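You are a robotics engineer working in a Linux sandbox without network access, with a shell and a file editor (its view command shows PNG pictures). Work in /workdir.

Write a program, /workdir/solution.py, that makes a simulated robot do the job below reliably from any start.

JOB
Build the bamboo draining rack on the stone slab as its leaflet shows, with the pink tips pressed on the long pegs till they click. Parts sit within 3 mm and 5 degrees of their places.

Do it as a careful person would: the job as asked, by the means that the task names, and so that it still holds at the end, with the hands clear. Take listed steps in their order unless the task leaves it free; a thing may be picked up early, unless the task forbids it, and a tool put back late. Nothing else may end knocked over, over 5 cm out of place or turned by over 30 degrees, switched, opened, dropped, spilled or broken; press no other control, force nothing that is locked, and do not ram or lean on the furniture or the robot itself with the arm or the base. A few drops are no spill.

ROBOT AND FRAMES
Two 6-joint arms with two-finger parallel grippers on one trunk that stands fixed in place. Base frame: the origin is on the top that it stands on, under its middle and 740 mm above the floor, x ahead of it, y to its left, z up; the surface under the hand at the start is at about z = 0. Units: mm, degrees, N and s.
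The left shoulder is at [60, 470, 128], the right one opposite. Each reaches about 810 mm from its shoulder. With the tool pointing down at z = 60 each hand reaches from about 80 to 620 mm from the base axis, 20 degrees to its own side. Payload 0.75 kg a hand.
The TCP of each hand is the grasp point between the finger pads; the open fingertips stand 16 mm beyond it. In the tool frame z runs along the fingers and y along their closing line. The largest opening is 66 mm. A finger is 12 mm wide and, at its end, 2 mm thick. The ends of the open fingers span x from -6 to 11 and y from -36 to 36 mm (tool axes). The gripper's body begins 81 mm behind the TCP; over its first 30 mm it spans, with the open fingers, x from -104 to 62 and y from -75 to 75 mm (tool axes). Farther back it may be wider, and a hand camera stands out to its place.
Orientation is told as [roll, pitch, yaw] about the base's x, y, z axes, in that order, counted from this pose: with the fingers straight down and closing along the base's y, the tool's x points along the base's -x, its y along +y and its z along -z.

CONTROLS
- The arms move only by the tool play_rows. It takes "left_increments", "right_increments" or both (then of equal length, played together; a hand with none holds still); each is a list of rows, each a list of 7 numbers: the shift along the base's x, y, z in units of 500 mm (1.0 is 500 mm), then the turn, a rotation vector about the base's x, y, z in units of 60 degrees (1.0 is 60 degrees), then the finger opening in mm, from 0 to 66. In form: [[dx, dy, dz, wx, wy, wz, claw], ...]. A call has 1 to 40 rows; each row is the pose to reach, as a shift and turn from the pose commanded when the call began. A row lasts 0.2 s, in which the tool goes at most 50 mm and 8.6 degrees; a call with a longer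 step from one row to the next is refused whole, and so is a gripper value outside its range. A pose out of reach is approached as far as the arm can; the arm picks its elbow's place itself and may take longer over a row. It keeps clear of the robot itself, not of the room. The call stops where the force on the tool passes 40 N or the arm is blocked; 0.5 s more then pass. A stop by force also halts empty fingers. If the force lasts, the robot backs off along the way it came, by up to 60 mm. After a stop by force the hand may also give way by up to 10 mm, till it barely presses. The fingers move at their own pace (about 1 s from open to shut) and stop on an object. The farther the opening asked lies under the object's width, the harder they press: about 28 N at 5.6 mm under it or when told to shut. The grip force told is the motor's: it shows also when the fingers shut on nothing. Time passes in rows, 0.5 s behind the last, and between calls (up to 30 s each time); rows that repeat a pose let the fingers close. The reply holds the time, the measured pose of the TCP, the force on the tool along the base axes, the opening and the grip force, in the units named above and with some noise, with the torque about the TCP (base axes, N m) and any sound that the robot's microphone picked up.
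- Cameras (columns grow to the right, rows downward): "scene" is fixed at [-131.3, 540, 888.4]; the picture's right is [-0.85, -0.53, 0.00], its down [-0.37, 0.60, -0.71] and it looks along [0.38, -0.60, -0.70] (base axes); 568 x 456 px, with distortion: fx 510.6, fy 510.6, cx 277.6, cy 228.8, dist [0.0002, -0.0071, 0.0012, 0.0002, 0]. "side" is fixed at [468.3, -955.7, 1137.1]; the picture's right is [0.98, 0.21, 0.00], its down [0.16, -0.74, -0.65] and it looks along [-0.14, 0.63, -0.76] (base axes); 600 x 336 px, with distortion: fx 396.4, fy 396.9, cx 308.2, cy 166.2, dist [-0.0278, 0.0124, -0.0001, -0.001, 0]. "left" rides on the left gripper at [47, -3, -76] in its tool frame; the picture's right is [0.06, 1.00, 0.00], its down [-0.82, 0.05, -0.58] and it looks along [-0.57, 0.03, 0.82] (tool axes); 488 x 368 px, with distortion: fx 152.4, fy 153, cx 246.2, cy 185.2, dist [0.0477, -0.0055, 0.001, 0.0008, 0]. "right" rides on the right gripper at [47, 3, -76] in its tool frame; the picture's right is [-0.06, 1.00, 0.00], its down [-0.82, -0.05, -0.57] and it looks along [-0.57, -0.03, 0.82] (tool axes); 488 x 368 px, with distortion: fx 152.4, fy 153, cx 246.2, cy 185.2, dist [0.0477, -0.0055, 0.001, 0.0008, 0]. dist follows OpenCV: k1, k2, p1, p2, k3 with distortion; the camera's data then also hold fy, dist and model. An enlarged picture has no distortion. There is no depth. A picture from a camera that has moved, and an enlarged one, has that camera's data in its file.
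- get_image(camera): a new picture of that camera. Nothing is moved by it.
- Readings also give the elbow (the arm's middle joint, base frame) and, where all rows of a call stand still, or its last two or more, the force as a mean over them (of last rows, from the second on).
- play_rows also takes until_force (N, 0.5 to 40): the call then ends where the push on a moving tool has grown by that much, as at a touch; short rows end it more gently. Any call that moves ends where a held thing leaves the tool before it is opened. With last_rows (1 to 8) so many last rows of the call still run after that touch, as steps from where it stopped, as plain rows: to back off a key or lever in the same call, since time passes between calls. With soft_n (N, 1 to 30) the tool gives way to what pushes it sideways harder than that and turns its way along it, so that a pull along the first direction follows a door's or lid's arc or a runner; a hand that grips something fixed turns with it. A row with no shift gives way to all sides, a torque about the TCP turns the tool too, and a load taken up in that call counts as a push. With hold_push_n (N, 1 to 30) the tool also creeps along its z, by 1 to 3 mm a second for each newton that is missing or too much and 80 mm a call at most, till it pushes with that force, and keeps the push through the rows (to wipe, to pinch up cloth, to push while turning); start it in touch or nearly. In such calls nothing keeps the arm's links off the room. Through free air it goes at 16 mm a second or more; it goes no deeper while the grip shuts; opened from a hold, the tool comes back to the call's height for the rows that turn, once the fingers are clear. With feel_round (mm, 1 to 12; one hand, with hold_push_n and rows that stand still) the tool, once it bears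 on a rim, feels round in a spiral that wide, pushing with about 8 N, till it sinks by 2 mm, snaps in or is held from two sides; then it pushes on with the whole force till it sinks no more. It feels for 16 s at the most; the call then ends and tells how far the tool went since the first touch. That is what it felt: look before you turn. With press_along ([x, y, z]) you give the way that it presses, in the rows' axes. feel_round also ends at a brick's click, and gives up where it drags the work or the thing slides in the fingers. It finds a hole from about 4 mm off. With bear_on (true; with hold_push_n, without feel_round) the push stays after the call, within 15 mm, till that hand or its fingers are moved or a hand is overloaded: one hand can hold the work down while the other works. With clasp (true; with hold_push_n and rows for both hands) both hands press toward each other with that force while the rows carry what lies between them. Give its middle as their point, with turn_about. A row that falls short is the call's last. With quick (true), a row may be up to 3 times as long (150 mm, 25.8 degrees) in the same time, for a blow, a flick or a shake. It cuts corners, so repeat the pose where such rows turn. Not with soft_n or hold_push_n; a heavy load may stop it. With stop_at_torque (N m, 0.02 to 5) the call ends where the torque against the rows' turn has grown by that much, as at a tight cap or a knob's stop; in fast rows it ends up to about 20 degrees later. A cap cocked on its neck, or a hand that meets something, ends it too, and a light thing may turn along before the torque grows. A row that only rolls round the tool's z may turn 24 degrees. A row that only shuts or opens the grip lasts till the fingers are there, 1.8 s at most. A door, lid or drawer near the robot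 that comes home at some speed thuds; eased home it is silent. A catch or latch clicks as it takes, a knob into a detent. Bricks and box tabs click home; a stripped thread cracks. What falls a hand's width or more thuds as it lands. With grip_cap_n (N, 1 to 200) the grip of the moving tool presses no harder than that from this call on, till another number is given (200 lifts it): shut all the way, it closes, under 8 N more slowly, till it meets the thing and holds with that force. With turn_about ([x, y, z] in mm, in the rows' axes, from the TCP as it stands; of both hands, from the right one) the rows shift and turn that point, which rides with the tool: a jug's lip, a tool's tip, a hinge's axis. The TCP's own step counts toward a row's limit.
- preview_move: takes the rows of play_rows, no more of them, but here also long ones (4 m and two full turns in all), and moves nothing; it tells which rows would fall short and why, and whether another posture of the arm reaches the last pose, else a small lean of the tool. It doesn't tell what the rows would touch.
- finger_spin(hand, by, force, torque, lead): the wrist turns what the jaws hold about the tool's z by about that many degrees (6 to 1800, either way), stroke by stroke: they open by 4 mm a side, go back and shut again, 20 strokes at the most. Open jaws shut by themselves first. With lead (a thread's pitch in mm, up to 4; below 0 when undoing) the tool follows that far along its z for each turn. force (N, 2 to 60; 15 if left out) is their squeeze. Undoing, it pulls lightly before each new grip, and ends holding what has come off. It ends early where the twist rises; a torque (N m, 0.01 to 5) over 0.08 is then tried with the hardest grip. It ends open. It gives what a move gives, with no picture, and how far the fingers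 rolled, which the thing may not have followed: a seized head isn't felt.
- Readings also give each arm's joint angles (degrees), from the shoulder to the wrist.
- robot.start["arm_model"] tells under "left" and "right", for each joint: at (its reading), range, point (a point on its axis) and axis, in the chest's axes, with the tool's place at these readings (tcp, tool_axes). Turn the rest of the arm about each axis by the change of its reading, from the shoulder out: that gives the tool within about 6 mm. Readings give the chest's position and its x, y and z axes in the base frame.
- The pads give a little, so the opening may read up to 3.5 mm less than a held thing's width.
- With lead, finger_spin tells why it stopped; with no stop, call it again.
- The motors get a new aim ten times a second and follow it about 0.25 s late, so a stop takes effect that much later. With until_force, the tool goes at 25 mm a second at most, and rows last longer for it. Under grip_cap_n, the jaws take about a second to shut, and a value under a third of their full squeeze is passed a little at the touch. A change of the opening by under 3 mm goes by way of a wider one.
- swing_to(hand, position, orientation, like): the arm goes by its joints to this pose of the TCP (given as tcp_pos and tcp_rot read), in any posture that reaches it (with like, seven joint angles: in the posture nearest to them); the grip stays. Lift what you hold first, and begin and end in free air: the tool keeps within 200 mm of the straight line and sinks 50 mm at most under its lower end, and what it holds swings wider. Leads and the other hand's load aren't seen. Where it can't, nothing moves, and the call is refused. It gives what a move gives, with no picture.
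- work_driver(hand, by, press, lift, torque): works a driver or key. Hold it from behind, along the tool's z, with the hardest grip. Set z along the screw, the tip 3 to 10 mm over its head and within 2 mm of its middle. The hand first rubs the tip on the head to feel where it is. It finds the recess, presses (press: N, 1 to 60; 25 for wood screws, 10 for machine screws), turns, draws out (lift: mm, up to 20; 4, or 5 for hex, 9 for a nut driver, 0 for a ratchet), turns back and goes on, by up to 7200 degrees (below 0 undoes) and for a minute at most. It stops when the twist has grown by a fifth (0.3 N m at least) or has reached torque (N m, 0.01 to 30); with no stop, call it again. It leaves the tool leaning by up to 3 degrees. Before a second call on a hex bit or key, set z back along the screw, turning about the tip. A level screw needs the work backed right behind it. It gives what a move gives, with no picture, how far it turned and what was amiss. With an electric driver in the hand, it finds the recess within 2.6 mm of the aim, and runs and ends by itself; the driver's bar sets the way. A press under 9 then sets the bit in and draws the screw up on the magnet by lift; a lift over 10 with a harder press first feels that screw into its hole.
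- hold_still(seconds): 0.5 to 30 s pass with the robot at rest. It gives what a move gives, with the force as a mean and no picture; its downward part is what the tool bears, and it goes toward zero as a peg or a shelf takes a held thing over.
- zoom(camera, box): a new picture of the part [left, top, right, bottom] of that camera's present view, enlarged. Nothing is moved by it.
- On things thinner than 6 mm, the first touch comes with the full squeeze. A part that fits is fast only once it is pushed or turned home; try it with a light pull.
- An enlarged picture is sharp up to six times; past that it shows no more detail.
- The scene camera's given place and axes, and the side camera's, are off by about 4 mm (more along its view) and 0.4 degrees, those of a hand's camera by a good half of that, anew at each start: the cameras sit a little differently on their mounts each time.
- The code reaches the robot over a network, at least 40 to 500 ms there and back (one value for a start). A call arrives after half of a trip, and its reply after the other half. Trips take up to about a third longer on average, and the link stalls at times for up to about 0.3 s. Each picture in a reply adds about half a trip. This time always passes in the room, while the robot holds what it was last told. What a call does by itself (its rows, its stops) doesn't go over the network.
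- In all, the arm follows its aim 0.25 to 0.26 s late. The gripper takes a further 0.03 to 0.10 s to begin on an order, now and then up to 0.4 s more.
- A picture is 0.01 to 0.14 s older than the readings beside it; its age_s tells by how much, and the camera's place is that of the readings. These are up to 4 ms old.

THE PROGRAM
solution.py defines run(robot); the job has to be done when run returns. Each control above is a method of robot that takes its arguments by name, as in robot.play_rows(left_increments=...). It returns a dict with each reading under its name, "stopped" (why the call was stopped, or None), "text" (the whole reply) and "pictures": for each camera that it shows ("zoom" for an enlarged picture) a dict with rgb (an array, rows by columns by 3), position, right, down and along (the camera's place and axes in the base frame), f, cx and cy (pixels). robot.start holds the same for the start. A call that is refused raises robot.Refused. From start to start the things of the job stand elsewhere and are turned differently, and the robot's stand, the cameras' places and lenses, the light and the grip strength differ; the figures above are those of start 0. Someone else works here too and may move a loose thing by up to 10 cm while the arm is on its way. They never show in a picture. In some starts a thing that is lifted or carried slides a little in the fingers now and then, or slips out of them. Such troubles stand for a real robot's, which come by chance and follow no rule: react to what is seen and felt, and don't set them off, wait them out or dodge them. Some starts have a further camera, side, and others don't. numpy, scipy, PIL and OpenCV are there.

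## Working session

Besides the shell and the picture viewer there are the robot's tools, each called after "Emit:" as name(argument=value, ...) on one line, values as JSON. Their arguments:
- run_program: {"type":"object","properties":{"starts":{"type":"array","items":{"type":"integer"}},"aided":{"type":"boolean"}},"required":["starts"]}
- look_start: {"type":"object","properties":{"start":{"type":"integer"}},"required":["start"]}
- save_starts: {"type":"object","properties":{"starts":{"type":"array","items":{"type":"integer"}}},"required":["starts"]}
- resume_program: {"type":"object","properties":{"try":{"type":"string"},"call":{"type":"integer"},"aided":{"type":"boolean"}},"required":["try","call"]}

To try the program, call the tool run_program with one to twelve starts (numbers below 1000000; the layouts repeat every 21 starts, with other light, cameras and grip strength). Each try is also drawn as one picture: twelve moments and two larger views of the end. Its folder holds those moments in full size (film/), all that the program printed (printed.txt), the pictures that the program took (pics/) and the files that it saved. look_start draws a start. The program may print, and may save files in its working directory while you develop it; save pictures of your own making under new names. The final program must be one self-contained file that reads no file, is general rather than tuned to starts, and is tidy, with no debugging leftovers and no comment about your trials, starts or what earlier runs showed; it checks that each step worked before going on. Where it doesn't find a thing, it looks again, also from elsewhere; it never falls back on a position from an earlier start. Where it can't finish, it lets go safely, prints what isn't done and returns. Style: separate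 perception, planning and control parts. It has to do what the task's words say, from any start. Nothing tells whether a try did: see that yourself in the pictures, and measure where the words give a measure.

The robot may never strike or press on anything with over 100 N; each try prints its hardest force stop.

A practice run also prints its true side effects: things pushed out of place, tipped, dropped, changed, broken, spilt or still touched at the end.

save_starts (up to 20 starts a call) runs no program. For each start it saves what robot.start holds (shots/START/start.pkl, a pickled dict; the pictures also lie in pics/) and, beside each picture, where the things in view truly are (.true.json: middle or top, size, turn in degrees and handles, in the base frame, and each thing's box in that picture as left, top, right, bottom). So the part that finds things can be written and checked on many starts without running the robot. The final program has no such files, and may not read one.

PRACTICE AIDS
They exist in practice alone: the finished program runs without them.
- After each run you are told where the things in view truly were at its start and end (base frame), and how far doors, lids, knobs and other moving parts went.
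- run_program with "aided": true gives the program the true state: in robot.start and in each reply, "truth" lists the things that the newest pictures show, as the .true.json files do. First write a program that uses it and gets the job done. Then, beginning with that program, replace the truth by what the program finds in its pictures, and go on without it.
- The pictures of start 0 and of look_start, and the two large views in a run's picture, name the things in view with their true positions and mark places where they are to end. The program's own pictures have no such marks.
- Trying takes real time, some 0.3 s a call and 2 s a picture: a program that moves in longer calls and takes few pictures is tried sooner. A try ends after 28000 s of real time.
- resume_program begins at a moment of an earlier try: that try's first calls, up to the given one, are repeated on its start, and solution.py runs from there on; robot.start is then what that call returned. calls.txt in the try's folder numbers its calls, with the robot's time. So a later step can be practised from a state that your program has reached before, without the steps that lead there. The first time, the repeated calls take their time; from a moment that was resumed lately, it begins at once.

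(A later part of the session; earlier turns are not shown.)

```bash
cd /workdir; cat src/20_edges.py src/40_belief.py
```

```text
# ======================================================================== perception: pictures

STEP_KINDS = unit(np.array([(1, 0, 0), (0.05, 0.97, 0.25), (0, 0.8, -0.6)], np.float32))
STEP_FLOORS = (0.016, 0.07, 0.045)


class Picture:
    """One picture with its lens and with the camera's pose as the robot tells it."""

    def __init__(self, data):
        self.rgb = np.ascontiguousarray(data["rgb"])
        self.size = np.array(self.rgb.shape[1::-1])
        self.focal = np.array([data["f"], data.get("fy", data["f"])])
        self.centre = np.array([data["cx"], data["cy"]])
        self.dist = np.array(data.get("dist", np.zeros(5)), float)
        axes = np.array([data["right"], data["down"], data["along"]], float).T
        self.told = pose(data["position"], Rotation.from_matrix(axes).as_matrix())
        self.smooth = cv2.GaussianBlur(self.rgb.astype(np.float32), (0, 0), 0.7)
        self.tones = tone(self.smooth)
        self.hidden = np.zeros(self.rgb.shape[:2], np.uint8)
        self.maps = {}

    def project(self, points):
        """Pixels of points given in the camera's axes; those far outside the view stay outside."""
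        ratio = points[..., :2] / np.maximum(points[..., 2:], 1e-3)
        x, y = ratio[..., 0], ratio[..., 1]
        k1, k2, p1, p2 = self.dist[:4]
        r2 = np.minimum(x * x + y * y, 5.0)
        gain, xy = 1 + k1 * r2 + k2 * r2 * r2, np.clip(x * y, -5, 5)
        bent = np.stack([x * gain + 2 * p1 * xy + p2 * (r2 + 2 * np.minimum(x * x, 5)),
                         y * gain + 2 * p2 * xy + p1 * (r2 + 2 * np.minimum(y * y, 5))], -1)
        return bent * self.focal + self.centre

    def rays(self, pixels):
        matrix = np.array([[self.focal[0], 0, self.centre[0]], [0, self.focal[1], self.centre[1]], [0, 0, 1]])
        ratio = cv2.undistortPoints(np.reshape(pixels, (-1, 1, 2)).astype(float), matrix, self.dist)[:, 0]
        return unit(np.c_[ratio, np.ones(len(ratio))])

    def slopes(self, points):
        """Pixels, and how they move with the points (n by 2 by 3)."""
        pixels = self.project(points)
        return pixels, np.stack([(self.project(points + step) - pixels) / 0.01 for step in np.eye(3) * 0.01], -1)

    def shows(self, pixels, border=2):
        inside = np.all((pixels >= border) & (pixels <= self.size - 1 - border), -1)
        index = np.clip(np.rint(pixels), 0, self.size - 1).astype(int)
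        return inside & (self.hidden[index[..., 1], index[..., 0]] == 0)

    def distances(self, hue, heading):
        """Pixels to the nearest step of one kind of tone that rises toward one of twelve headings."""
        if hue not in self.maps:
            level = self.tones @ STEP_KINDS[hue]
            rise = [cv2.Sobel(level, cv2.CV_32F, dx, 1 - dx) / 8 for dx in (1, 0)]
            size = np.hypot(*rise)
            ridge = size >= 0.75 * cv2.dilate(size, np.ones((3, 3), np.uint8))
            self.maps[hue] = np.where((size > STEP_FLOORS[hue]) & ridge, np.arctan2(rise[1], rise[0]), 99)
        if (hue, heading) not in self.maps:
            angle = self.maps[hue]
            step = (angle < 9) & (np.cos(angle - np.float32(heading * 30 * DEG)) > np.cos(27 * DEG))
            self.maps[hue, heading] = cv2.distanceTransform((~step).astype(np.uint8), cv2.DIST_L2, 3)
        return self.maps[hue, heading]

    @staticmethod
    def sample(image, pixels):
        return cv2.remap(image, pixels.astype(np.float32), None, cv2.INTER_LINEAR, borderMode=cv2.BORDER_REPLICATE)


def trace(placed, eye, rays):
    """Casts rays into a list of (shape, pose): distance, index of the thing hit, material and expected tone."""
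    depth = np.where(rays[:, 2] < -1e-6, -eye[2] / np.minimum(rays[:, 2], -1e-6), 1e5) + 5
    owner, material, upness = np.full(len(rays), -1), np.full(len(rays), TABLE), np.ones(len(rays))
    for index, (shape, frame) in enumerate(placed):
        origin, local = carry(inverse(frame), eye), rays @ frame[:3, :3] + 1e-12
        near = np.flatnonzero(shape.enter(shape.low, shape.high, origin, local)[0])
        if len(near):
            far, normal, stuff = shape.cast(origin, local[near])
            first = far < depth[near]
            hit = near[first]
            depth[hit], owner[hit], material[hit] = far[first], index, stuff[first]
            upness[hit] = normal[first] @ frame[2, :3]
    tones = TONES[material].copy()
    tones[:, 0] += 0.22 * (upness - 1)
    return depth, owner, material, tones


class Edges:
    """The edge points that a picture should show of some things, with the change of tone across each."""

    def __init__(self, picture, camera, placed, wanted, spacing=5.0):
        self.picture = picture
        to_camera, eye = inverse(camera), camera[:3, 3]
        parts = [np.zeros((0, 11))]
        for index in wanted:
            shape, frame = placed[index]
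            local, along, ridge = shape.edges(carry(inverse(frame), eye))
            seen, tangent = carry(to_camera @ frame, local), along @ (to_camera @ frame)[:3, :3].T
            pixels = picture.project(seen)
            step = picture.project(seen + tangent * shape.STEP) - pixels
            share = np.linalg.norm(step, axis=1) / spacing
            keep = picture.shows(pixels, 3) & (seen[:, 2] > 20) & (shape.rank < share)
            length = shape.STEP / np.clip(share, 0.01, 1)
            parts.append(np.c_[np.full(len(local), index), seen, pixels, unit(step), shape.fillet, length, ridge][keep])
        rows = np.vstack(parts)
        owner, seen, tangent, fillet = rows[:, 0].astype(int), rows[:, 1:4], rows[:, 6:8], rows[:, 8]
        normal, slopes = np.c_[-tangent[:, 1], tangent[:, 0]], picture.slopes(seen)[1]
        across = np.einsum("ni,nij->nj", normal, slopes)
        scale, distance = np.linalg.norm(across, axis=1), np.linalg.norm(seen, axis=1)
        gap = np.maximum(0.6, 1.1 / scale) + 0.42 * fillet
        aside = gap[:, None] * unit(across)
        rays = unit(np.vstack([seen - aside, seen + aside])) @ camera[:3, :3].T
        depth, hit, material, tones = (a.reshape(2, len(rows), *a.shape[1:]) for a in trace(placed, eye, rays))
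        clear, own = depth > distance - 1 - 2 * gap, (hit == owner) & (depth < distance + 25)
        change = tones[1] - tones[0]
        contrast = np.linalg.norm(change, axis=1)
        outline = material[0] != material[1]
        keep = (np.any(clear, 0) & np.any(own, 0) & np.all(clear | own, 0) & (contrast > 0.12)
                & np.where(outline, rows[:, 10] == 0, np.isin(material[0], (BAMBOO, WHITE, PINK)))
                & np.all(material != STEEL, 0))
        self.owner, self.pixels, self.scale = owner[keep], rows[keep, 4:6], scale[keep]
        self.normal, self.tangent = normal[keep], tangent[keep]
        self.contrast, self.change = contrast[keep], unit(change[keep])
        self.points = carry(camera, seen[keep])
        self.slopes = slopes[keep] @ camera[:3, :3].T
        self.noise = np.hypot(0.3, scale * (0.12 + fillet * np.where(outline, 0.08, 0.3)))[keep]
        self.share = np.minimum(rows[keep, 9] / 8, 1)
        self.trust = np.where(outline, 1.0, 0.3)[keep]

    def __len__(self):
        return len(self.owner)

    def motion(self):
        """How each point's pixel moves with a small motion of its thing (n by 2 by 6)."""
        return np.concatenate([self.slopes, np.cross(self.points[:, None], self.slopes)], 2)

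    def nearness(self, rows, pixels, width):
        """How well trial pixels (trials by points by 2) of the given points lie on steps of their kind."""
        likeness = self.change[rows] @ STEP_KINDS.T
        hue = np.argmax(np.abs(likeness) * (1, 1.3, 1.2), 1)
        rise = self.normal[rows] * np.sign(likeness[np.arange(len(hue)), hue])[:, None]
        heading = np.rint(np.arctan2(rise[:, 1], rise[:, 0]) / (30 * DEG)).astype(int) % 12
        x, y = (np.clip(pixels[..., i] + 0.5, 0, self.picture.size[i] - 1).astype(int) for i in (0, 1))
        far = np.empty(x.shape, np.float32)
        for kind in set(zip(hue, heading)):
            same = (hue == kind[0]) & (heading == kind[1])
            far[:, same] = self.picture.distances(*kind)[y[:, same], x[:, same]]
        shown = (self.picture.hidden[y, x] == 0) & (x > 0) & (y > 0)
        shown &= (x < self.picture.size[0] - 1) & (y < self.picture.size[1] - 1)
        return np.where(shown, 1 / (1 + (np.minimum(far, 999) / width) ** 2), 0.3)

    def search(self, reach):
        """Looks across each point for steps of the expected kind: their offsets and strengths, best four."""
        offsets = np.arange(-reach - 2, reach + 2.1, 0.5)
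        line = self.pixels[:, None] + offsets[:, None] * self.normal[:, None]
        tones, colours = (sum(Picture.sample(image, line + s * self.tangent[:, None]) for s in (-1.2, 0, 1.2)) / 3
                          for image in (self.picture.tones, self.picture.smooth))
        level = np.einsum("nkc,nc->nk", tones, self.change)
        strength = (level[:, 6:] - level[:, :-6]) / self.contrast[:, None]
        peak = (strength[:, 1:-1] >= strength[:, :-2]) & (strength[:, 1:-1] > strength[:, 2:])
        strength = np.where(peak & self.picture.shows(line[:, 4:-4]), strength[:, 1:-1], 0)
        best = np.argsort(-strength, 1)[:, :4]
        row, at = np.arange(len(self))[:, None], best + 4
        step = colours[row, at + 4] - colours[row, at - 4]
        window = np.einsum("nmkc,nmc->nmk", colours[row[..., None], at[..., None] + np.arange(-4, 5)], step)
        rise = np.maximum(np.diff(window, axis=-1), 0) ** 2 + 1e-9
        fine = (rise * np.arange(-3.5, 4)).sum(-1) / rise.sum(-1)
        strength = strength[row, best]
        return offsets[at] + 0.5 * fine, np.where(strength > 0.22, np.minimum(strength, 0.8), 0)


# ======================================================================== perception: the filter

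FAINT = 0.3


class Node:
    """Something with an uncertain pose on its parent, or in the base frame if it has none."""

    size = 6

    def __init__(self, value, parent=None):
        self.value, self.parent, self.span = value, parent, None

    def pose(self):
        return self.value if self.parent is None else self.parent.pose() @ self.value

    def shifted(self, value, change):
        return value @ from_twist(change)

    def jacobian(self, count):
        result = np.zeros((6, count)) if self.parent is None else self.parent.jacobian(count)
        result[:, self.span] = adjoint(self.pose())
        return result


class Thing(Node):
    def __init__(self, kind, value, parent=None):
        super().__init__(value, parent)
        self.kind, self.shape = kind, SHAPES[kind]
        self.built, self.astray, self.fell, self.haunts = False, False, False, []

    def middle(self):
        return carry(self.pose(), self.shape.middle)

    def upright(self):
        """Whether it stands on its foot, on the table or in a seat."""
        return self.parent is not None or (self.value[2, 2] > np.cos(4 * DEG) and self.value[2, 3] < 4)


class Linkage(Node):
    """An arm's true tool pose from its read one, by the errors of its stand, its joints' zeros and their sag."""

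    size = 15
    SIGMA = np.r_[spread(1.0, 0.15), np.array([0.4, 0.8, 0.8, 1.5, 1.5, 2.5, 0.06, 0.15, 0.25]) * DEG]

    def __init__(self, chain, read):
        super().__init__(np.r_[np.zeros(14), 0.45 * DEG])
        self.chain = chain
        self.stand_at(chain.joints(read))

    def stand_at(self, q):
        self.q, self.effect = q, self.effect_at(q)

    def effect_at(self, q):
        return np.c_[np.eye(6), np.diag(self.chain.weights(q))[:, (1, 2, 4)]]

    def stand(self):
        foot = pose(self.chain.shoulder)
        return foot @ from_twist(self.value[:6]) @ inverse(foot)

    def pose(self):
        return self.stand() @ self.chain.tool(self.q + self.effect @ self.value[6:])

    def tool_at(self, q):
        return self.stand() @ self.chain.tool(q + self.effect_at(q) @ self.value[6:])

    def joints_for(self, tool):
        """The joint readings at which the tool truly has this pose."""
        q = self.chain.joints(inverse(self.stand()) @ tool)
        return q - self.effect_at(q) @ self.value[6:]

    def shifted(self, value, change):
        return value + change

    def jacobian(self, count):
        result = np.zeros((6, count))
        result[:, self.span] = np.c_[adjoint(pose(self.chain.shoulder)), self.chain.twists(self.q) @ self.effect]
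        return result


class Belief:
    """All uncertain poses with their joint covariance, corrected by the edges seen in pictures."""

    def __init__(self):
        self.nodes, self.things, self.cov = [], [], np.zeros((0, 0))
        self.random = np.random.default_rng(0)

    def add(self, node, sigma):
        start = len(self.cov)
        node.span = slice(start, start + node.size)
        self.cov = np.pad(self.cov, (0, node.size))
        self.cov[node.span, node.span] = np.diag(np.square(sigma))
        self.nodes.append(node)
        if isinstance(node, Thing):
            self.things.append(node)
        return node

    def remove(self, thing):
        keep = np.r_[:thing.span.start, thing.span.stop:len(self.cov)]
        self.cov = self.cov[np.ix_(keep, keep)]
        self.nodes.remove(thing)
        self.things.remove(thing)
        for node in self.nodes:
            if node.span.start > thing.span.start:
                node.span = slice(node.span.start - thing.size, node.span.stop - thing.size)

    def loosen(self, node, sigma, about=None):
        """Adds doubt to a pose; sigma is in the node's own axes or in those of the frame `about`."""
        change = np.eye(6) if about is None else adjoint(inverse(node.pose()) @ about)
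        self.cov[node.span, node.span] += change @ np.diag(np.square(sigma)) @ change.T

    def fade(self, node, share, sigma):
        """Lets a small, changing error keep only a share of its value and take up new doubt."""
        node.value = from_twist(share * to_twist(node.value))
        self.cov[node.span, :] *= share
        self.cov[:, node.span] *= share
        self.loosen(node, np.sqrt(1 - share ** 2) * sigma)

    def put(self, node, parent, value, sigma, about=None):
        """Gives a node a new parent and pose, and forgets what was known of the old one."""
        node.parent, node.value = parent, value
        self.cov[node.span, :] = self.cov[:, node.span] = 0
        self.loosen(node, sigma, about)

    def snapshot(self):
        return [(node, node.parent, node.value) for node in self.nodes], self.cov.copy()

    def restore(self, snapshot):
        for node, parent, value in snapshot[0]:
            node.parent, node.value = parent, value
        self.cov = snapshot[1].copy()

    def shift(self, snapshot, change):
        for node, _, value in snapshot[0]:
            node.value = node.shifted(value, change[node.span])

    def measure(self, rows, misses, sigma):
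        """A linear measurement: rows times the change of the state should equal the misses."""
        gain = self.cov @ rows.T @ np.linalg.inv(rows @ self.cov @ rows.T + np.diag(np.square(sigma)))
        self.shift(self.snapshot(), gain @ misses)
        self.cov = self.cov - gain @ rows @ self.cov

    def tie(self, thing, camera, shift, angle):
        """Notes that a thing lies about where the camera is believed to see it, wherever the camera truly is."""
        where = thing.pose()[:3, 3]
        motion = adjoint(pose(-where)) @ (thing.jacobian(len(self.cov)) - camera.jacobian(len(self.cov)))
        across = np.linalg.svd((where - camera.pose()[:3, 3])[None])[2][1:]
        self.measure(np.vstack([across @ motion[:3], motion[5]]), np.zeros(3), (shift, shift, angle * DEG))

    def edges(self, picture, camera, wanted):
        placed = [(thing.shape, thing.pose()) for thing in self.things]
        indices = [self.things.index(thing) for thing in wanted]
        edges = Edges(picture, camera.pose(), placed, indices)
        slot = np.zeros(len(placed), int)
        slot[indices] = np.arange(len(indices))
        edges.slot = slot[edges.owner]
        return edges

    def relative(self, camera, wanted, edges):
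        """Rows for the things' motions against the camera, and the pixels' motions by those."""
        count = len(self.cov)
        links = np.vstack([thing.jacobian(count) for thing in wanted]) - np.tile(camera.jacobian(count), (len(wanted), 1))
        motion = np.zeros((len(edges), 2, len(wanted), 6))
        motion[np.arange(len(edges)), :, edges.slot] = edges.motion()
        return links, motion.reshape(len(edges), 2, -1)

    def coarse(self, edges, links, motion):
        """Searches the likely range of the state for the change that lays the edges on the picture's."""
        rows = self.random.permutation(len(edges))[:260]
        moves = motion[rows].reshape(2 * len(rows), -1) @ links
        gain = self.cov @ moves.T
        power, modes = np.linalg.eigh(moves @ gain)
        reach = np.sqrt(np.maximum(power[::-1][:8], 1e-9) / len(rows))
        count = max(1, np.count_nonzero(reach > 1.2))
        modes, reach = modes[:, ::-1][:, :count], reach[:count]
        moves = (modes * reach * np.sqrt(len(rows))).astype(np.float32)
        normal = edges.normal[rows]
        weight = 1 / (0.15 + np.mean((normal @ normal.T) ** 8, 1))
        trials = self.random.normal(size=(int(np.clip(12 * reach[0] * reach[min(1, count - 1)], 200, 1500)), count)) * 1.3
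        trials[0] = 0
        widths = np.geomspace(max(reach[0] / 3, 2), 1.2, 6)
        for width in widths:
            pixels = edges.pixels[rows].astype(np.float32) + (trials.astype(np.float32) @ moves.T).reshape(len(trials), -1, 2)
            score = edges.nearness(rows, pixels, width) @ weight / weight.sum() - 0.004 * np.sum(trials ** 2, 1)
            best = trials[np.argsort(-score)[:20]]
            jitter = self.random.normal(size=(260, count)) * np.minimum(0.7 * width / reach, 0.7)
            trials = np.vstack([best, np.repeat(best, 13, 0) + jitter * self.random.uniform(0.3, 1.3, (260, 1))])
        edges.picture.maps.clear()
        return gain @ (modes @ (best[0] / (reach * np.sqrt(len(rows)))))

    def fit(self, picture, camera, wanted):
        """Corrects the state by one picture; returns the last edges and which of them were met."""
        prior, change, window = self.snapshot(), np.zeros(len(self.cov)), None
        for stage in range(4):
            edges = self.edges(picture, camera, wanted)
            if len(edges) < 6:
                self.restore(prior)
                return edges, np.zeros(len(edges), bool)
            links, motion = self.relative(camera, wanted, edges)
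            rows = np.einsum("ni,nij->nj", edges.normal, motion)
            gain = self.cov @ links.T
            inner = links @ gain
            doubt = np.sqrt(np.abs(np.sum(rows @ inner * rows, 1)))
            if stage == 0 and np.percentile(doubt, 80) > 2.5:
                change = self.coarse(edges, links, motion)
                self.shift(prior, change)
                continue
            window = 4.0 if window is None else 1.5
            offsets, strengths = edges.search(3 * window)
            base = rows @ (links @ change)
            moved, index = np.zeros(len(edges)), np.arange(len(edges))
            for step in range(4):
                gate = np.hypot(np.minimum(doubt, window * 0.55 ** step), 1.8 * edges.noise)
                merit = strengths / (1 + ((offsets - moved[:, None]) / gate[:, None]) ** 2) ** 2
                pick = merit.argmax(1)
                miss = offsets[index, pick]
                weight = merit[index, pick] / 0.8 * edges.share / (edges.noise ** 2 + 0.1 * gate ** 2)
                information = rows.T @ (rows * weight[:, None])
                solver = np.linalg.inv(np.eye(len(inner)) + information @ inner)
                change = gain @ (solver @ (rows.T @ (weight * (miss + base))))
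                moved = rows @ (links @ change) - base
            self.shift(prior, change)
            if window < 2 and np.percentile(np.abs(moved), 90) < 0.8:
                break
        self.cov = self.cov - gain @ solver @ information @ gain.T
        self.cov = (self.cov + self.cov.T) / 2
        met = np.any((strengths > 0) & (np.abs(offsets - moved[:, None]) < 0.4 + 2.2 * edges.noise[:, None]), 1)
        return edges, met

    @staticmethod
    def support(edges, met, slot):
        """The share of a thing's edges that were met, in the worst direction of the picture."""
        own = edges.slot == slot
        normal, met = edges.normal[own] * np.sqrt(edges.trust[own, None]), met[own]
        whole = normal.T @ normal + 2 * np.eye(2)
        part = normal[met].T @ normal[met] + 2 * np.average(met, weights=edges.trust[own]) * np.eye(2)
        return float(np.min(np.linalg.eigvals(np.linalg.solve(whole, part)).real))

    def observe(self, picture, camera, wanted):
        """Fits a picture, leaving out things that aren't where believed; returns each one's support."""
        prior, result = self.snapshot(), {}
        while wanted:
            edges, met = self.fit(picture, camera, wanted)
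            counts = np.bincount(edges.slot, minlength=len(wanted))
            found = {thing: self.support(edges, met, i) for i, thing in enumerate(wanted) if counts[i] >= 8}
            result.update(found)
            amiss = [thing for thing, value in found.items() if value < FAINT]
            if found and not amiss:
                break
            self.restore(prior)
            wanted = [thing for thing in found if thing not in amiss]
        return result
```

```bash
cd /workdir; cat src/50_eyes.py src/55_find.py; cat dev/dbg.py dev/x6.py dev/mk.sh
```

```text
# ======================================================================== perception: cameras

# A finger's outline as its hand's camera sees it, in tool axes, with y counted from the pad.
FINGER = np.array([(-27.3, 7.2, -56.7), (-1.1, -0.25, 14.6), (9.1, -0.1, 15.15), (19.4, 28.8, -42.2),
                   (24.5, 31.5, -42.5), (23.5, 32.5, -49), (21.3, 32, -54.6), (19, 28, -59.7), (5, 52, -75),
                   (-18, 52, -84), (-18, 6, -75)])
FINGERTIP_X, FINGERTIP_Z, WIDE_OPEN = 4.0, 15.2, 66.0


def finger_outline(opening, side):
    return FINGER * (1, side, 1) + (0, side * opening / 2, 0)


class Eye:
    """A camera that stands fixed in the room."""

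    def __init__(self, robot, belief, name, parent=None):
        self.robot, self.belief, self.name = robot, belief, name
        self.wide = Picture(robot.start["pictures"][name])
        self.node = self.mount(parent)

    def mount(self, parent):
        return self.belief.add(Node(self.wide.told), spread((3, 3, 6), 0.4))

    def stance(self):
        """What it takes, besides the calibration, to tell later where the camera is now."""
        return None

    def camera_at(self, stance):
        return self.node.pose()

    def stand_at(self, stance):
        pass

    @contextmanager
    def back_at(self, stance):
        """Lets a picture be fitted that was taken with the camera elsewhere."""
        now = self.stance()
        self.stand_at(stance)
        yield
        self.stand_at(now)

    def pixels(self, points):
        seen = carry(inverse(self.node.pose()), points)
        return self.wide.project(seen[seen[:, 2] > 10])

    def box_round(self, points, most):
        """The part of the view that holds the points, enlarged by no more than `most`; None for all of it."""
        pixels, size = self.pixels(points), self.wide.size
        if not len(pixels):
            return None
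        low, high = np.clip(pixels.min(0) - 6, 0, size), np.clip(pixels.max(0) + 6, 0, size)
        half = size / 2 * max(np.max((high - low) / size), 1 / most)
        if half[0] > 0.42 * size[0]:
            return None
        middle = np.clip((low + high) / 2, half, size - half)
        return [int(round(v)) for v in np.r_[middle - half, middle + half]]

    def shot(self, box=None):
        if box is None:
            return Picture(self.robot.get_image(camera=self.name)["pictures"][self.name])
        return Picture(self.robot.zoom(camera=self.name, box=box)["pictures"]["zoom"])

    def observe(self, picture, things):
        return self.belief.observe(picture, self.node, list(things))


class HandEye(Eye):
    """The camera on a gripper, with the filter's nodes for that arm's true pose."""

    SLACK = spread(0.35, 0.08)

    def __init__(self, robot, belief, name, chain, read):
        self.linkage = belief.add(Linkage(chain, read), Linkage.SIGMA)
        self.hand = belief.add(Node(np.eye(4), self.linkage), self.SLACK)
        self.read, self.opening, self.readings = read, robot.start[name + "_grip_width"], 1
        super().__init__(robot, belief, name, self.hand)

    def mount(self, parent):
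        self.told = inverse(self.read) @ self.wide.told
        return self.belief.add(Node(self.told, parent), spread((1.3, 1.3, 3.5), 0.3))

    def stance(self):
        return self.linkage.q

    def camera_at(self, stance):
        return self.linkage.tool_at(stance) @ self.hand.value @ self.node.value

    def stand_at(self, q):
        """The farther the hand went, the more its unmodelled error has changed."""
        way = to_twist(inverse(self.linkage.chain.tool(self.linkage.q)) @ self.linkage.chain.tool(q))
        self.belief.fade(self.hand, np.exp(-np.linalg.norm(way * (1, 1, 1, 150, 150, 150)) / 150), self.SLACK)
        self.linkage.stand_at(q)

    def follow(self, read, opening):
        self.read, self.opening = read, opening
        self.stand_at(self.linkage.chain.joints(read))

    def shot(self, box=None):
        picture = super().shot(box)
        self.readings += 1
        drift = to_twist(inverse(self.read @ self.told) @ picture.told)
        self.told = self.told @ from_twist(np.clip(drift, -spread(0.4, 0.15), spread(0.4, 0.15)) / self.readings)
        self.linkage.stand_at(self.linkage.chain.joints(picture.told @ inverse(self.told)))
        self.hide_fingers(picture)
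        return picture

    def hide_fingers(self, picture):
        to_camera, steps = inverse(self.node.value), np.linspace(0, 1, 4, endpoint=False)[:, None, None]
        for side in (-1, 1):
            corners = finger_outline(self.opening, side)
            outline = (corners + steps * (np.roll(corners, -1, 0) - corners)).transpose(1, 0, 2).reshape(-1, 3)
            pixels = np.clip(picture.project(carry(to_camera, outline)), -9000, 9000)
            cv2.fillPoly(picture.hidden, [np.rint(pixels).astype(np.int32)], 1)
        picture.hidden[max(0, int(picture.centre[1] + 0.95 * picture.focal[1])):] = 1
        margin = 2 * int(1.5 + picture.focal[0] / 130) + 1
        picture.hidden = cv2.dilate(picture.hidden, np.ones((margin, margin), np.uint8))

    def fingertip_edges(self, picture, side):
        """Points on a fingertip's outline in camera axes, their pixels and outward normals."""
        corners = carry(inverse(self.node.value), finger_outline(WIDE_OPEN, side))
        points, normals = [], []
        for first, shares in enumerate((np.linspace(0.65, 0.98, 12), np.linspace(0.15, 0.85, 6), np.linspace(0.05, 0.5, 12))):
            points.append(corners[first] + shares[:, None] * (corners[first + 1] - corners[first]))
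            along = unit(np.diff(picture.project(points[-1][[0, -1]]), axis=0))[0]
            normals.append(np.tile(side * np.array([along[1], -along[0]]), (len(shares), 1)))
        return np.vstack(points), np.vstack(normals)

    def calibrate(self):
        """Corrects the camera's mount by the outlines of the wide open fingertips; True if they were made out."""
        corners = np.vstack([finger_outline(WIDE_OPEN, side)[1:3] for side in (-1, 1)])
        picture = self.shot(self.box_round(carry(self.hand.pose(), corners * (3, 1.4, 1)), 3))
        level, rows, misses = picture.tones[..., 0].copy(), [], []
        shifts = np.mgrid[-22:23, -22:23].reshape(2, -1).T
        across = np.arange(-3, 3.1, 0.25)
        for side in (-1, 1):
            points, normals = self.fingertip_edges(picture, side)
            pixels, slopes = picture.slopes(points)
            outer, inner = (Picture.sample(level, pixels + shifts[:, None] + s * normals) for s in (1.5, -1.5))
            shift = shifts[np.argmax(np.minimum(outer - inner, 0.3).sum(1))]
            line = (pixels + shift)[:, None] + across[:, None] * normals[:, None]
            rise = np.diff(Picture.sample(picture.smooth.mean(2), line), axis=1)
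            weight = np.maximum(rise, 0) ** 2 + 1e-9
            clear = (rise.sum(1) > 35) & np.all((pixels + shift > 4) & (pixels + shift < picture.size - 5), 1)
            if min(part.sum() for part in np.split(clear, (12, 18))) < 3:
                return False
            slope = np.einsum("ni,nij->nj", normals, slopes)
            rows.append(-np.c_[slope, np.cross(points, slope)][clear])
            misses.append((normals @ shift + weight @ (across[1:] - 0.125) / weight.sum(1))[clear])
        rows, misses = np.vstack(rows), np.concatenate(misses)
        rest = misses - rows @ np.linalg.lstsq(rows, misses, rcond=None)[0]
        if np.percentile(np.abs(rest), 80) > 0.6:
            return False
        full = np.zeros((len(rows), len(self.belief.cov)))
        full[:, self.node.span] = rows
        self.belief.measure(full, misses, np.hypot(1.5, 5 * rest))
        return True



# ======================================================================== perception: finding things

CELL, CORNER, CELLS = 3.0, np.array([-240.0, -780.0]), (360, 522)
LEAFLET_SLOPE = 1.5
GRID = np.moveaxis(np.mgrid[:CELLS[0], :CELLS[1]], 0, -1) * CELL + CORNER


def cells_of(points):
    index = np.clip(np.rint((points[..., :2] - CORNER) / CELL).astype(int), 0, np.array(CELLS) - 1)
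    return index[..., 0], index[..., 1]


def ramp(value, start, end):
    return np.clip((value - start) / (end - start), 0, 1)


def disc(radius):
    return cv2.getStructuringElement(cv2.MORPH_ELLIPSE, (2 * int(radius) + 1,) * 2)


def box_points(low, high, step):
    """Points on the faces of a box."""
    axes = [np.linspace(a, b, int(np.ceil((b - a) / step)) + 1) for a, b in zip(low, high)]
    grid = np.stack(np.meshgrid(*axes), -1).reshape(-1, 3)
    return grid[np.any(((grid == low) | (grid == high)) & (np.array(high) > low), 1)]


def column(x, y, radius, low, high):
    angles = np.arange(12) * 30 * DEG
    return np.array([(x + radius * np.cos(a), y + radius * np.sin(a), z) for a in angles for z in (low, high)])


def solids_of(thing):
    """A thing as convex pieces, each given by its corners in the base frame."""
    pieces = [box_points(low, high, 1e3) for low, high in thing.shape.boxes]
    pieces += [column(x, y, max(r0, r1), z0, z1) for x, y, r0, z0, r1, z1, _ in thing.shape.cones]
    return [carry(thing.pose(), piece) for piece in pieces]


class View:
    """A picture kept with its eye, and sorted into materials by its hues against the table's."""

    def __init__(self, eye, picture, table=None):
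        self.eye, self.picture, self.stance = eye, picture, eye.stance()
        self.table = self.table_tone() if table is None else table
        level, warm, green = np.moveaxis(picture.tones - self.table, -1, 0)
        plain = ramp(np.abs(green), 0.07, 0.04)
        self.level = np.where(warm < 0.25, level, np.nan)
        materials = {
            TABLE: ramp(np.abs(warm), 0.065, 0.045) * plain * ramp(level, -0.4, -0.3),
            STONE: ramp(np.abs(warm), 0.12, 0.07) * plain * ramp(level, -0.6, -0.45),
            BAMBOO: ramp(warm, 0.25, 0.45) * ramp(warm, 1.25, 1.1) * ramp(green, -0.03, 0.02) * ramp(green, 0.35, 0.25),
            PINK: ramp(warm, 0.08, 0.18) * ramp(warm, 0.75, 0.6) * ramp(green + 0.15 * warm, -0.005, -0.04) * ramp(level, -0.5, -0.35),
            WHITE: ramp(warm, 0.035, 0.075) * ramp(warm, 0.35, 0.25) * plain * ramp(level, -0.6, -0.45),
            GREEN: ramp(level, -0.12, -0.24) * ramp(green - 0.15 * warm, 0.02, 0.06) * ramp(np.abs(warm), 0.3, 0.15)}
        self.materials = {material: share.astype(np.float16) for material, share in materials.items()}

    def table_tone(self):
        """The table is the coolest of the large, light surfaces."""
        picture = self.picture
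        spots = np.mgrid[0:560:8, -480:480:8, 0:1].reshape(3, -1).T
        pixels, shown = self.pixels(spots)
        pixels = np.rint(pixels[shown]).astype(int)
        tones = picture.tones[pixels[:, 1], pixels[:, 0]] if shown.sum() > 60 else picture.tones[picture.hidden == 0]
        tones = tones[tones[:, 0] > np.percentile(tones[:, 0], 70) - 0.3]
        return np.median(tones[np.abs(tones[:, 1] - np.percentile(tones[:, 1], 30)) < 0.03], 0)

    def camera(self):
        return self.eye.camera_at(self.stance)

    def pixels(self, points):
        seen = carry(inverse(self.camera()), points)
        pixels = self.picture.project(seen)
        return pixels, self.picture.shows(pixels) & (seen[..., 2] > 10)

    def layer(self, image, height):
        """An image laid on a level plane over the grid; NaN where it shows that plane badly or not at all."""
        points = np.dstack([GRID, np.full(CELLS, height)])
        pixels, shown = self.pixels(points)
        sight = self.camera()[:3, 3] - points
        distance = np.linalg.norm(sight, axis=-1)
        shown &= (sight[..., 2] > 0.45 * distance) & (distance < 4.2 * self.picture.focal[0])
        return np.where(shown, Picture.sample(image.astype(np.float32), pixels), np.nan)

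    def silhouettes(self, things):
        """Where known things are in the picture: the distance to their far side, and where their material shows."""
        camera, depth = self.camera(), np.zeros(self.picture.hidden.shape, np.float32)
        borne_out = np.zeros(depth.shape, np.uint8)
        for thing in things:
            own = np.zeros_like(depth)
            for solid in solids_of(thing):
                seen = carry(inverse(camera), solid)
                if seen[:, 2].min() > 10:
                    outline = np.rint(np.clip(self.picture.project(seen), -3000, 3000)).astype(np.int32)
                    cv2.fillConvexPoly(own, cv2.convexHull(outline), float(np.linalg.norm(seen, axis=1).max() + 20))
            borne_out |= (own > 0) & (self.materials[thing.shape.material] > 0.4)
            depth = np.maximum(depth, own)
        return cv2.dilate(depth, disc(4)), cv2.dilate(borne_out, disc(4))

    def agreement(self, things, thing):
        """The share of a thing's pixels that have its material, and how like its expected shading they are."""
        camera, picture = self.camera(), self.picture
        corners = self.pixels(carry(thing.pose(), box_points(thing.shape.low, thing.shape.high, 40)))[0]
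        low, high = np.clip(corners.min(0), 0, picture.size - 1), np.clip(corners.max(0), 0, picture.size - 1)
        step = max(1, np.sqrt(np.prod(high - low) / 5000))
        pixels = np.rint(np.mgrid[low[0]:high[0] + 0.1:step, low[1]:high[1] + 0.1:step].reshape(2, -1).T).astype(int)
        rays = picture.rays(pixels) @ camera[:3, :3].T
        _, owner, _, tones = trace([(other.shape, other.pose()) for other in things], camera[:3, 3], rays)
        own = (owner == things.index(thing)) & picture.shows(pixels)
        if own.sum() < 12:
            return None
        x, y = pixels[own].T
        expected, actual = (level - level.mean() for level in (tones[own, 0], picture.tones[y, x, 0]))
        return float(self.materials[thing.shape.material][y, x].mean()), float(unit(expected) @ unit(actual))


def known_mean(values, axis, default):
    """The mean of the values that aren't NaN, and their share."""
    known = np.isfinite(values)
    count = known.sum(axis)
    return np.where(count > 0, np.where(known, values, 0).sum(axis) / np.maximum(count, 1), default), known.mean(axis)


def fused(views, pick, height):
    return known_mean(np.array([view.layer(pick(view), height) for view in views]), 0, np.nan)[0]


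def peaks(scores, spots, least, apart, most=8):
    """Indices of the best scores, no two of whose spots lie close together."""
    found = []
    for index in np.argsort(-scores)[:2000]:
        if scores[index] < least or len(found) == most:
            break
        if all(np.linalg.norm(spots[index] - spots[other]) > apart for other in found):
            found.append(index)
    return found


def patch(xs, ys):
    return np.array([(x, y) for x in xs for y in ys], float)


def sweep(layer, spots, groups, step):
    """For each yaw in steps of degrees, the layer's values at each group of points laid on each spot."""
    flat_layer, origin = np.pad(layer, 60, constant_values=np.nan).astype(np.float32), np.array(cells_of(spots)).T + 60
< truncated lines 306-307 >
...er.shape[1], 1) for group in groups]
        yield yaw, [flat_layer.ravel()[(origin @ (flat_layer.shape[1], 1))[:, None] + offset] for offset in offsets]


def best_poses(results, spots, least, apart):
    yaws, scores = (np.array(values) for values in zip(*results))
    return [flat(*spots[i], 0, yaws[scores[:, i].argmax()]) for i in peaks(scores.max(0), spots, least, apart)]


def find_blocks(views, region, material, length, width, height, hole=0.0):
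    """Likely poses of a block of one material."""
    def shade(view):
        return np.where(view.materials[BAMBOO] > 0.3, np.nan, view.materials[GREEN]) if material == GREEN else view.materials[material]

    layer = fused(views, shade, 0.7 * height)
    near = cv2.dilate((layer > 0.6).astype(np.uint8), disc(hole / CELL + 2 * (hole > 0))) > 0
    spots = GRID[::2, ::2][(near & region)[::2, ::2]]
    if not len(spots):
        return []
    along, across = np.linspace(-1, 1, 13) * (length / 2 - 7), np.linspace(-1, 1, 2 + 2 * (width > 30)) * max(width / 2 - 7, 2)
    inner, gap = patch(along, across), 6 + 0.35 * height
    groups = [inner[np.linalg.norm(inner, axis=1) >= hole + 3 * (hole > 0)]]
    groups += [patch(side * (length / 2 + gap + np.array([0, 4])), across) for side in (-1, 1)]
    groups += [patch(along, [side * (width / 2 + gap)]) for side in (-1, 1)] + [patch((-7, 7), (-7, 7))]
    results = []
    for yaw, values in sweep(layer, spots, groups, 3 if length > 200 else 5):
        inside, seen = known_mean(values[0], 1, 0)
        outside = [known_mean(group, 1, 0.3 if material == GREEN else 1)[0] for group in values[1:]]
        spill = 0.5 * np.maximum(outside[0], outside[1]) + 0.25 * (outside[2] + outside[3]) + 0.4 * outside[4] * (hole > 0)
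        results.append((yaw, inside - spill - 0.8 * np.maximum((0.6 if material == GREEN else 0.95) - seen, 0)))
    return best_poses(results, spots, 0.55, 22)


def find_slabs(views, region):
    """Likely poses of a rectangle that is darker than the table all round."""
    layer = fused(views, lambda view: view.level, SLAB_TOP)
    stony = cv2.blur(np.nan_to_num(fused(views, lambda view: view.materials[STONE], SLAB_TOP), nan=0.7), (41, 41))
    spots = GRID[::3, ::3][((stony > 0.45) & region & np.isfinite(layer))[::3, ::3]]
    if not len(spots):
        return []
    groups = [group for side in (-1, 1) for gap in (-9, 14)
              for group in (patch(np.linspace(-140, 140, 7), [side * (80 + gap)]), patch([side * (160 + gap)], np.linspace(-60, 60, 4)))]
    results = []
    for yaw, values in sweep(layer, spots, groups, 5):
        steps = [values[i + 2] - values[i] for i in (0, 1, 4, 5)]
        sides = np.array([np.nan_to_num(np.where(step > 0.42, 0, np.clip(step / 0.1, -1, 1)), nan=0.3).mean(1) for step in steps])
        results.append((yaw, 0.6 * sides.mean(0) + 0.4 * sides.min(0)))
    return best_poses(results, spots, 0.4, 40)[:3]


def smoothed(layer, radius):
    kernel = disc(radius / CELL).astype(np.float32)
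    return cv2.filter2D(np.nan_to_num(layer).astype(np.float32), -1, kernel / kernel.sum())


def find_tips(views, region):
    layer = fused(views, lambda view: view.materials[PINK], TIP_HEIGHT / 2)
    scores = (1.4 * smoothed(layer, 7) - 1.5 * smoothed(layer, 27))[region]
    return [flat(*GRID[region][i]) for i in peaks(scores, GRID[region], 0.45, 15)]


def find_cups(views, region):
    layers = [fused(views, lambda view: view.materials[WHITE], height) for height in (15, 55, 100)]
    inner = np.array([smoothed(layer, CUP_RADIUS - 2) for layer in layers])
    outer = np.array([smoothed(layer, 2.5 * CUP_RADIUS) for layer in layers])
    scores = (0.5 * (inner.min(0) + inner.mean(0)) - 0.8 * outer.mean(0))[region]
    return [flat(*GRID[region][i]) for i in peaks(scores, GRID[region], 0.15, 25, 6)]


def find(kind, views, region):
    """Likely poses, best first, of a kind of thing that stands on the table within a region of the grid."""
    if kind in ("slab", "tip", "cup"):
        return {"slab": find_slabs, "tip": find_tips, "cup": find_cups}[kind](views, region)
    if kind.endswith("peg"):
        return []
    shape = SHAPES[kind]
    length, width, _ = shape.high - shape.low
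    return find_blocks(views, region, shape.material, length, width, shape.boxes[:, 1, 2].max(), 22.4 * (kind == "plate"))


def carve(views, things):
    """The height of what is neither table nor a known thing: space that no view sees through."""
    levels = np.r_[8:100:12, 110:290:20]
    points = np.stack(np.broadcast_arrays(*np.moveaxis(GRID[1::3, 1::3, None], -1, 0), levels), -1).reshape(-1, len(levels), 3)
    free, blocked = np.zeros(points.shape[:2], bool), np.zeros(points.shape[:2], bool)
    for view in views:
        depth, borne_out = view.silhouettes(things)
        bare = cv2.medianBlur((view.materials[TABLE] > 0.5).astype(np.uint8), 3)
        bare = cv2.erode(cv2.morphologyEx(borne_out | bare, cv2.MORPH_OPEN, disc(4)), disc(1))
        pixels, shown = view.pixels(points)
        x, y = np.moveaxis(np.clip(np.rint(pixels), 0, view.picture.size - 1).astype(int), -1, 0)
        behind = (depth[y, x] > 0) & (np.linalg.norm(points - view.camera()[:3, 3], axis=-1) > depth[y, x])
        free |= shown & (bare[y, x] > 0) & ~behind
        blocked |= shown & (bare[y, x] == 0) & (depth[y, x] == 0)
    standing = np.logical_and.accumulate(blocked & ~free, axis=1).sum(1)
    heights = np.r_[0, levels + np.gradient(levels) / 2][standing].reshape(CELLS[0] // 3, -1)
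    return lean_leaflets(np.kron(heights, np.ones((3, 3))), views)


def lean_leaflets(heights, views):
    """Views from the front can't see through the space over a sheet that leans back; this clears it."""
    paper = smoothed(fused(views, lambda view: view.materials[WHITE], 10), 75) > 0.3
    solid = cv2.morphologyEx((heights > 0).astype(np.uint8), cv2.MORPH_CLOSE, np.ones((1, 13), np.uint8))
    solid &= cv2.dilate(paper.astype(np.uint8), disc(45 / CELL))
    sheet = cv2.morphologyEx(solid, cv2.MORPH_OPEN, np.ones((25, 45), np.uint8))
    sheet = (cv2.dilate(sheet, np.ones((13, 7), np.uint8)) & solid) > 0
    count = np.cumsum(sheet, 0)
    behind = (count - np.maximum.accumulate(np.where(sheet, 0, count), 0)) * CELL
    return np.where(sheet, np.minimum(10 + LEAFLET_SLOPE * behind, 260), heights).astype(np.float32)

import pickle,os,time,traceback,io
np.set_printoptions(precision=2,suppress=True,linewidth=170)
_LOG=open('log.txt','w',buffering=1); _N=[0]; _C={'calls':0,'clock':0,'truth':None,'B':None}
def log(*a): _LOG.write(" ".join(map(str,a))+"\n")
def tw(T): return to_twist(T)/spread(1,1)
def truth_of(things):
    out=[];pegs=[]
    for t in things:
        n=t['name'];c=t['centre'];y=t['yaw']*DEG
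        kind={'drip slab':'slab','notched rail':'rail','cross bar':'bar','cup plate':'plate','chopstick cup':'cup','peg tip':'tip'}.get(n,n)
        if kind not in SHAPES: continue
        if kind in('bar','plate'): y+=np.pi/2
        out.append([kind,flat(c[0],c[1],t['foot_top_z'][0],y)])
        if 'peg' in kind: pegs.append((c[0],c[1],y))
    if len(pegs)==8:
        m=np.mean(pegs,0); out.append(['holder',flat(m[0],m[1],0,m[2]+np.pi/2)])
    return out
_STD=('clock','left','right','chest')
class Count:
    def __init__(s,r): s.r=r; s.start=r.start; s.Refused=r.Refused
    def __getattr__(s,n):
        def f(**k):
            r=getattr(s.r,n)(**k); _C['calls']+=1; _C['clock']=r.get('clock',_C['clock'])
            if r.get('truth') and n!='play_rows': _C['truth']=r['truth']
            if n=='preview_move': _C['pv']=[v for k,v in r.items() if 'short' in k]
            if n in('play_rows','swing_to'):
                extra=[l for l in r['text'].split('\n') if l and (not l.startswith(_STD) or 'reach' in l or 'short' in l)]
                if extra or r['stopped']: log('   !!',_C['calls'],r['stopped'],extra)
            return r
        return f
_obs=Eye.observe
def _observe(self,picture,things,*a,**k):
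    things=list(things); t=time.process_time(); r=_obs(self,picture,things,*a,**k); t=time.process_time()-t
    _N[0]=_C['calls']; k=1.3
    im=cv2.resize(picture.rgb,None,fx=k,fy=k,interpolation=cv2.INTER_CUBIC)
    m=cv2.resize(picture.hidden,None,fx=k,fy=k,interpolation=cv2.INTER_NEAREST)>0
    im[m,2]=np.minimum(im[m,2].astype(int)+60,255)
    things=[x for x in things if x in self.belief.things]
    e=self.belief.edges(picture,self.node,things) if things else []
    if len(e):
        off,st=e.search(4); met=np.any((st>0)&(np.abs(off)<.4+2.2*e.noise[:,None]),1)
        for px,ok in zip(e.pixels,met): cv2.circle(im,tuple((((px+.5)*k-.5)*16).astype(int)),16,(0,255,0) if ok else (255,0,0),-1,cv2.LINE_AA,4)
    cv2.putText(im,str(_N[0]),(4,im.shape[0]-8),0,.6,(255,255,0))
    os.makedirs('ov',exist_ok=True); cv2.imwrite(f'ov/{_N[0]:03}.jpg',im[...,::-1])
    short={'long peg':'L','short peg':'S'}
    log(f'    look {_N[0]} {self.name[0]} f{picture.focal[0]:.0f} {t:.1f}s',' '.join(f'{short.get(x.kind,x.kind[:2])}{min(9,int(v*10))}' for x,v in r.items()))
    return r
Eye.observe=_observe
def _true_err(thing):
    if not _C['truth']: return ''
    c=carry(thing.pose(),thing.shape.middle); best=None
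    for t in _C['truth']:
        if {'drip slab':'slab','notched rail':'rail','cross bar':'bar','cup plate':'plate','chopstick cup':'cup','peg tip':'tip'}.get(t['name'],t['name'])==thing.kind:
            d=np.array(t['centre'][:2])-c[:2]
            if best is None or np.hypot(*d)<np.hypot(*best[0]): best=(d,t['foot_top_z'])
    return '' if best is None else f'true-belief {best[0]} z{best[1]}'
def _state():
    b=_C['B']; arm=b.busy
    if arm is None: return ''
    s=f'w{arm.width():.1f} F{np.round(arm.reply.get(arm.side+"_mean force",arm.reply[arm.side+"_wrist_force"]))}'
    if arm.held and _C.get('seat'): s+=f' err{tw(inverse(_C["seat"].pose())@arm.held.pose())}'
    else: s+=f' off{(arm.tool()[:3,3]-arm.tool_at(arm.aim)[:3,3])}'
    return s
def _wrap(cls,name,before=None,after=None):
    raw=cls.__dict__[name]; static=isinstance(raw,staticmethod); f=raw.__func__ if static else raw
    def g(*a,**k):
        if before: before(*a,**k)
        r=f(*a,**k)
        if after: after(r,*a,**k)
        return r
    setattr(cls,name,staticmethod(g) if static else g)
def _mv(m): return f'{m.arm.side} {m.thing.kind} at {m.thing.pose()[:3,3].round()} cost {m.cost:.1f} tilt {np.arccos(-m.grasp[2,2])/DEG:.0f} yaw {yaw_of(m.thing.pose()@m.grasp@pose(rotation=TOOL_DOWN))/DEG:.0f} spin {m.spin/DEG:.0f}'
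_wrap(Planner,'pick_grasp',lambda s,m:_C.update(move=m))
_wrap(Builder,'pick',lambda s,a,t,g:(_C.update(seat=None),log(f'PICK c{_C["calls"]} t{_C["clock"]:.0f}',_mv(_C['move']),f'aside {inverse(g)[1,3]:.0f}')),lambda r,s,a,t,g:log('  held',tw(t.value@g),_state()))
_wrap(Builder,'insert',lambda s,a,seat:(_C.update(seat=seat),log(' INSERT',seat.frame[:3,3],f'stretch {a.chain.stretch(a.tool()):.2f}',_state())),lambda r,*a:log('  inserted',r,_state()))
_wrap(Builder,'release',None,lambda r,*a:log('  released'))
_wrap(Builder,'set_down',lambda s,a,f:log(' SETDOWN',f.frame[:3,3],yaw_of(f.frame)/DEG))
_wrap(Builder,'lower',None,lambda r,arm,g,a,b,p:log(f'   lower {b}',_state()))
_wrap(Builder,'feel_round',None,lambda r,*a:log('   feel',_state()))
_wrap(Arm,'glide',None,lambda r,*a,**k:log('   glide',_state(),'dq',(a[0].aim-a[0].linkage.q)/DEG))
def _played(r,arm,j):
    if _C.get('pressing'): log('   press',_state(),(arm.aim-arm.linkage.q)/DEG)
_wrap(Arm,'play',None,_played)
_wrap(Builder,'press',lambda *a:_C.update(pressing=1),lambda *a:_C.update(pressing=0))
_put=Belief.put
def _put2(self,node,parent,value,*a,**k):
    if parent is not None and node.parent is parent and isinstance(parent,Thing): log('  RESULT',node.kind,tw(inverse(value)@node.value),_true_err(node))
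    _put(self,node,parent,value,*a,**k)
Belief.put=_put2
class _P(pickle.Pickler):
    def persistent_id(s,o):
        if isinstance(o,Count): return ('robot',0)
        if isinstance(o,np.ndarray) and o.ndim==3 and o.size>3e5: return ('none',0)
        if isinstance(o,Shape): return ('shape',[k for k,v in SHAPES.items() if v is o][0])
        if isinstance(o,type) and globals().get(o.__name__) is o: return ('cls',o.__name__)
class _U(pickle.Unpickler):
    def persistent_load(s,p): return {'none':lambda:None,'robot':lambda:s.robot,'shape':lambda:SHAPES[p[1]],'cls':lambda:globals()[p[1]]}[p[0]]()
def checkpoint(b,*a):
    os.makedirs('ck',exist_ok=True)
    for e in [a.eye for a in b.arms]+b.eyes: e.wide.maps={}
    for arm in b.arms: arm.reply={k:v for k,v in arm.reply.items() if k!='pictures'}
    with open(f'ck/{_C["calls"]}.pkl','wb') as f: _P(f).dump(b)
    log(f'== checkpoint {_C["calls"]} {a[0]}')
def restore(robot,run,n):
    u=_U(open(f'/workdir/runs/{run}/ck/{n}.pkl','rb')); u.robot=robot; _C['calls']=n; return u.load()
_wrap(Builder,'advance',checkpoint)
_wrap(Scene,'merit',None,lambda r,s,root,f,v:log('   merit',root.kind,f[:2,3],r))
_wrap(Builder,'seek',lambda s,t:log('SEEK',t.kind,t.pose()[:3,3],_truths(t.kind)),lambda r,s,t:log(' FOUND',t.pose()[:3,3]))
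def _surveyed(r,b):
    log('SURVEYED missing',b.scene.missing(COUNTS)); im=cv2.applyColorMap(np.clip(b.planner.terrain().grown[0],0,255).astype(np.uint8),cv2.COLORMAP_JET); cv2.imwrite('terrain.png',im[::-1,::-1])
_wrap(Builder,'survey',None,_surveyed)

_NAMES={'slab':'drip slab','rail':'notched rail','bar':'cross bar','plate':'cup plate','cup':'chopstick cup','tip':'peg tip','holder':'short peg'}
def _truths(kind): return [(t['centre'],t['yaw'],t['tilt']) for t in _C['truth'] or [] if t['name']==_NAMES.get(kind,kind)]
_print=print
def print(*a): log('##',f'c{_C["calls"]} t{_C["clock"]:.0f}',*a)
_wrap(Builder,'recover',lambda s:log('  recover',_state()))
_wrap(Arm,'reaches',None,lambda r,s,t:r or log('   BARRED',s.side,t[:3,3],_C.get('pv')))
_wrap(Builder,'sight_held',lambda s,a,*k:_C.update(was=a.held.value),lambda r,s,a,p,sl:log(f'   SIGHT{len(sl)} {a.held.kind} {r[0]:.2f} slid',tw(_C['was']@pose(inverse(_C['was'])[:3,3])@inverse(a.held.value@pose(inverse(_C['was'])[:3,3])))))
def summary(b): _print('open:',b.undone(),_C['calls'],round(_C['clock']))

RESUME=None
STOP=0
class _Stop(BaseException): pass
def _maybe(b,*a):
    _C['n']=_C.get('n',0)+1
    if STOP and _C['n']>STOP: raise _Stop()
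_wrap(Builder,'advance',_maybe)
_run,_Builder=run,Builder
def _builder(robot):
    b=_C['B']=restore(robot,*RESUME) if RESUME else _Builder(robot)
    if RESUME: Builder.survey=lambda s:None
    return b
def run(robot):
    robot=Count(robot); b=_builder(robot)
    try:
        try: b.survey(); b.build()
        except (Trouble,Stuck) as reason: print('giving up:',reason); _print('giving up:',reason); b.recover()
        b.finish()
    except _Stop: pass
    except Exception: log(traceback.format_exc()); _print(traceback.format_exc()[-100:])
    summary(b)
#!/bin/bash
# mk.sh [extra files]: build solution.py from src plus experiment files
cd /workdir; cat src/*.py "$@" > solution.py; python3 -m py_compile solution.py && wc -l solution.py
```

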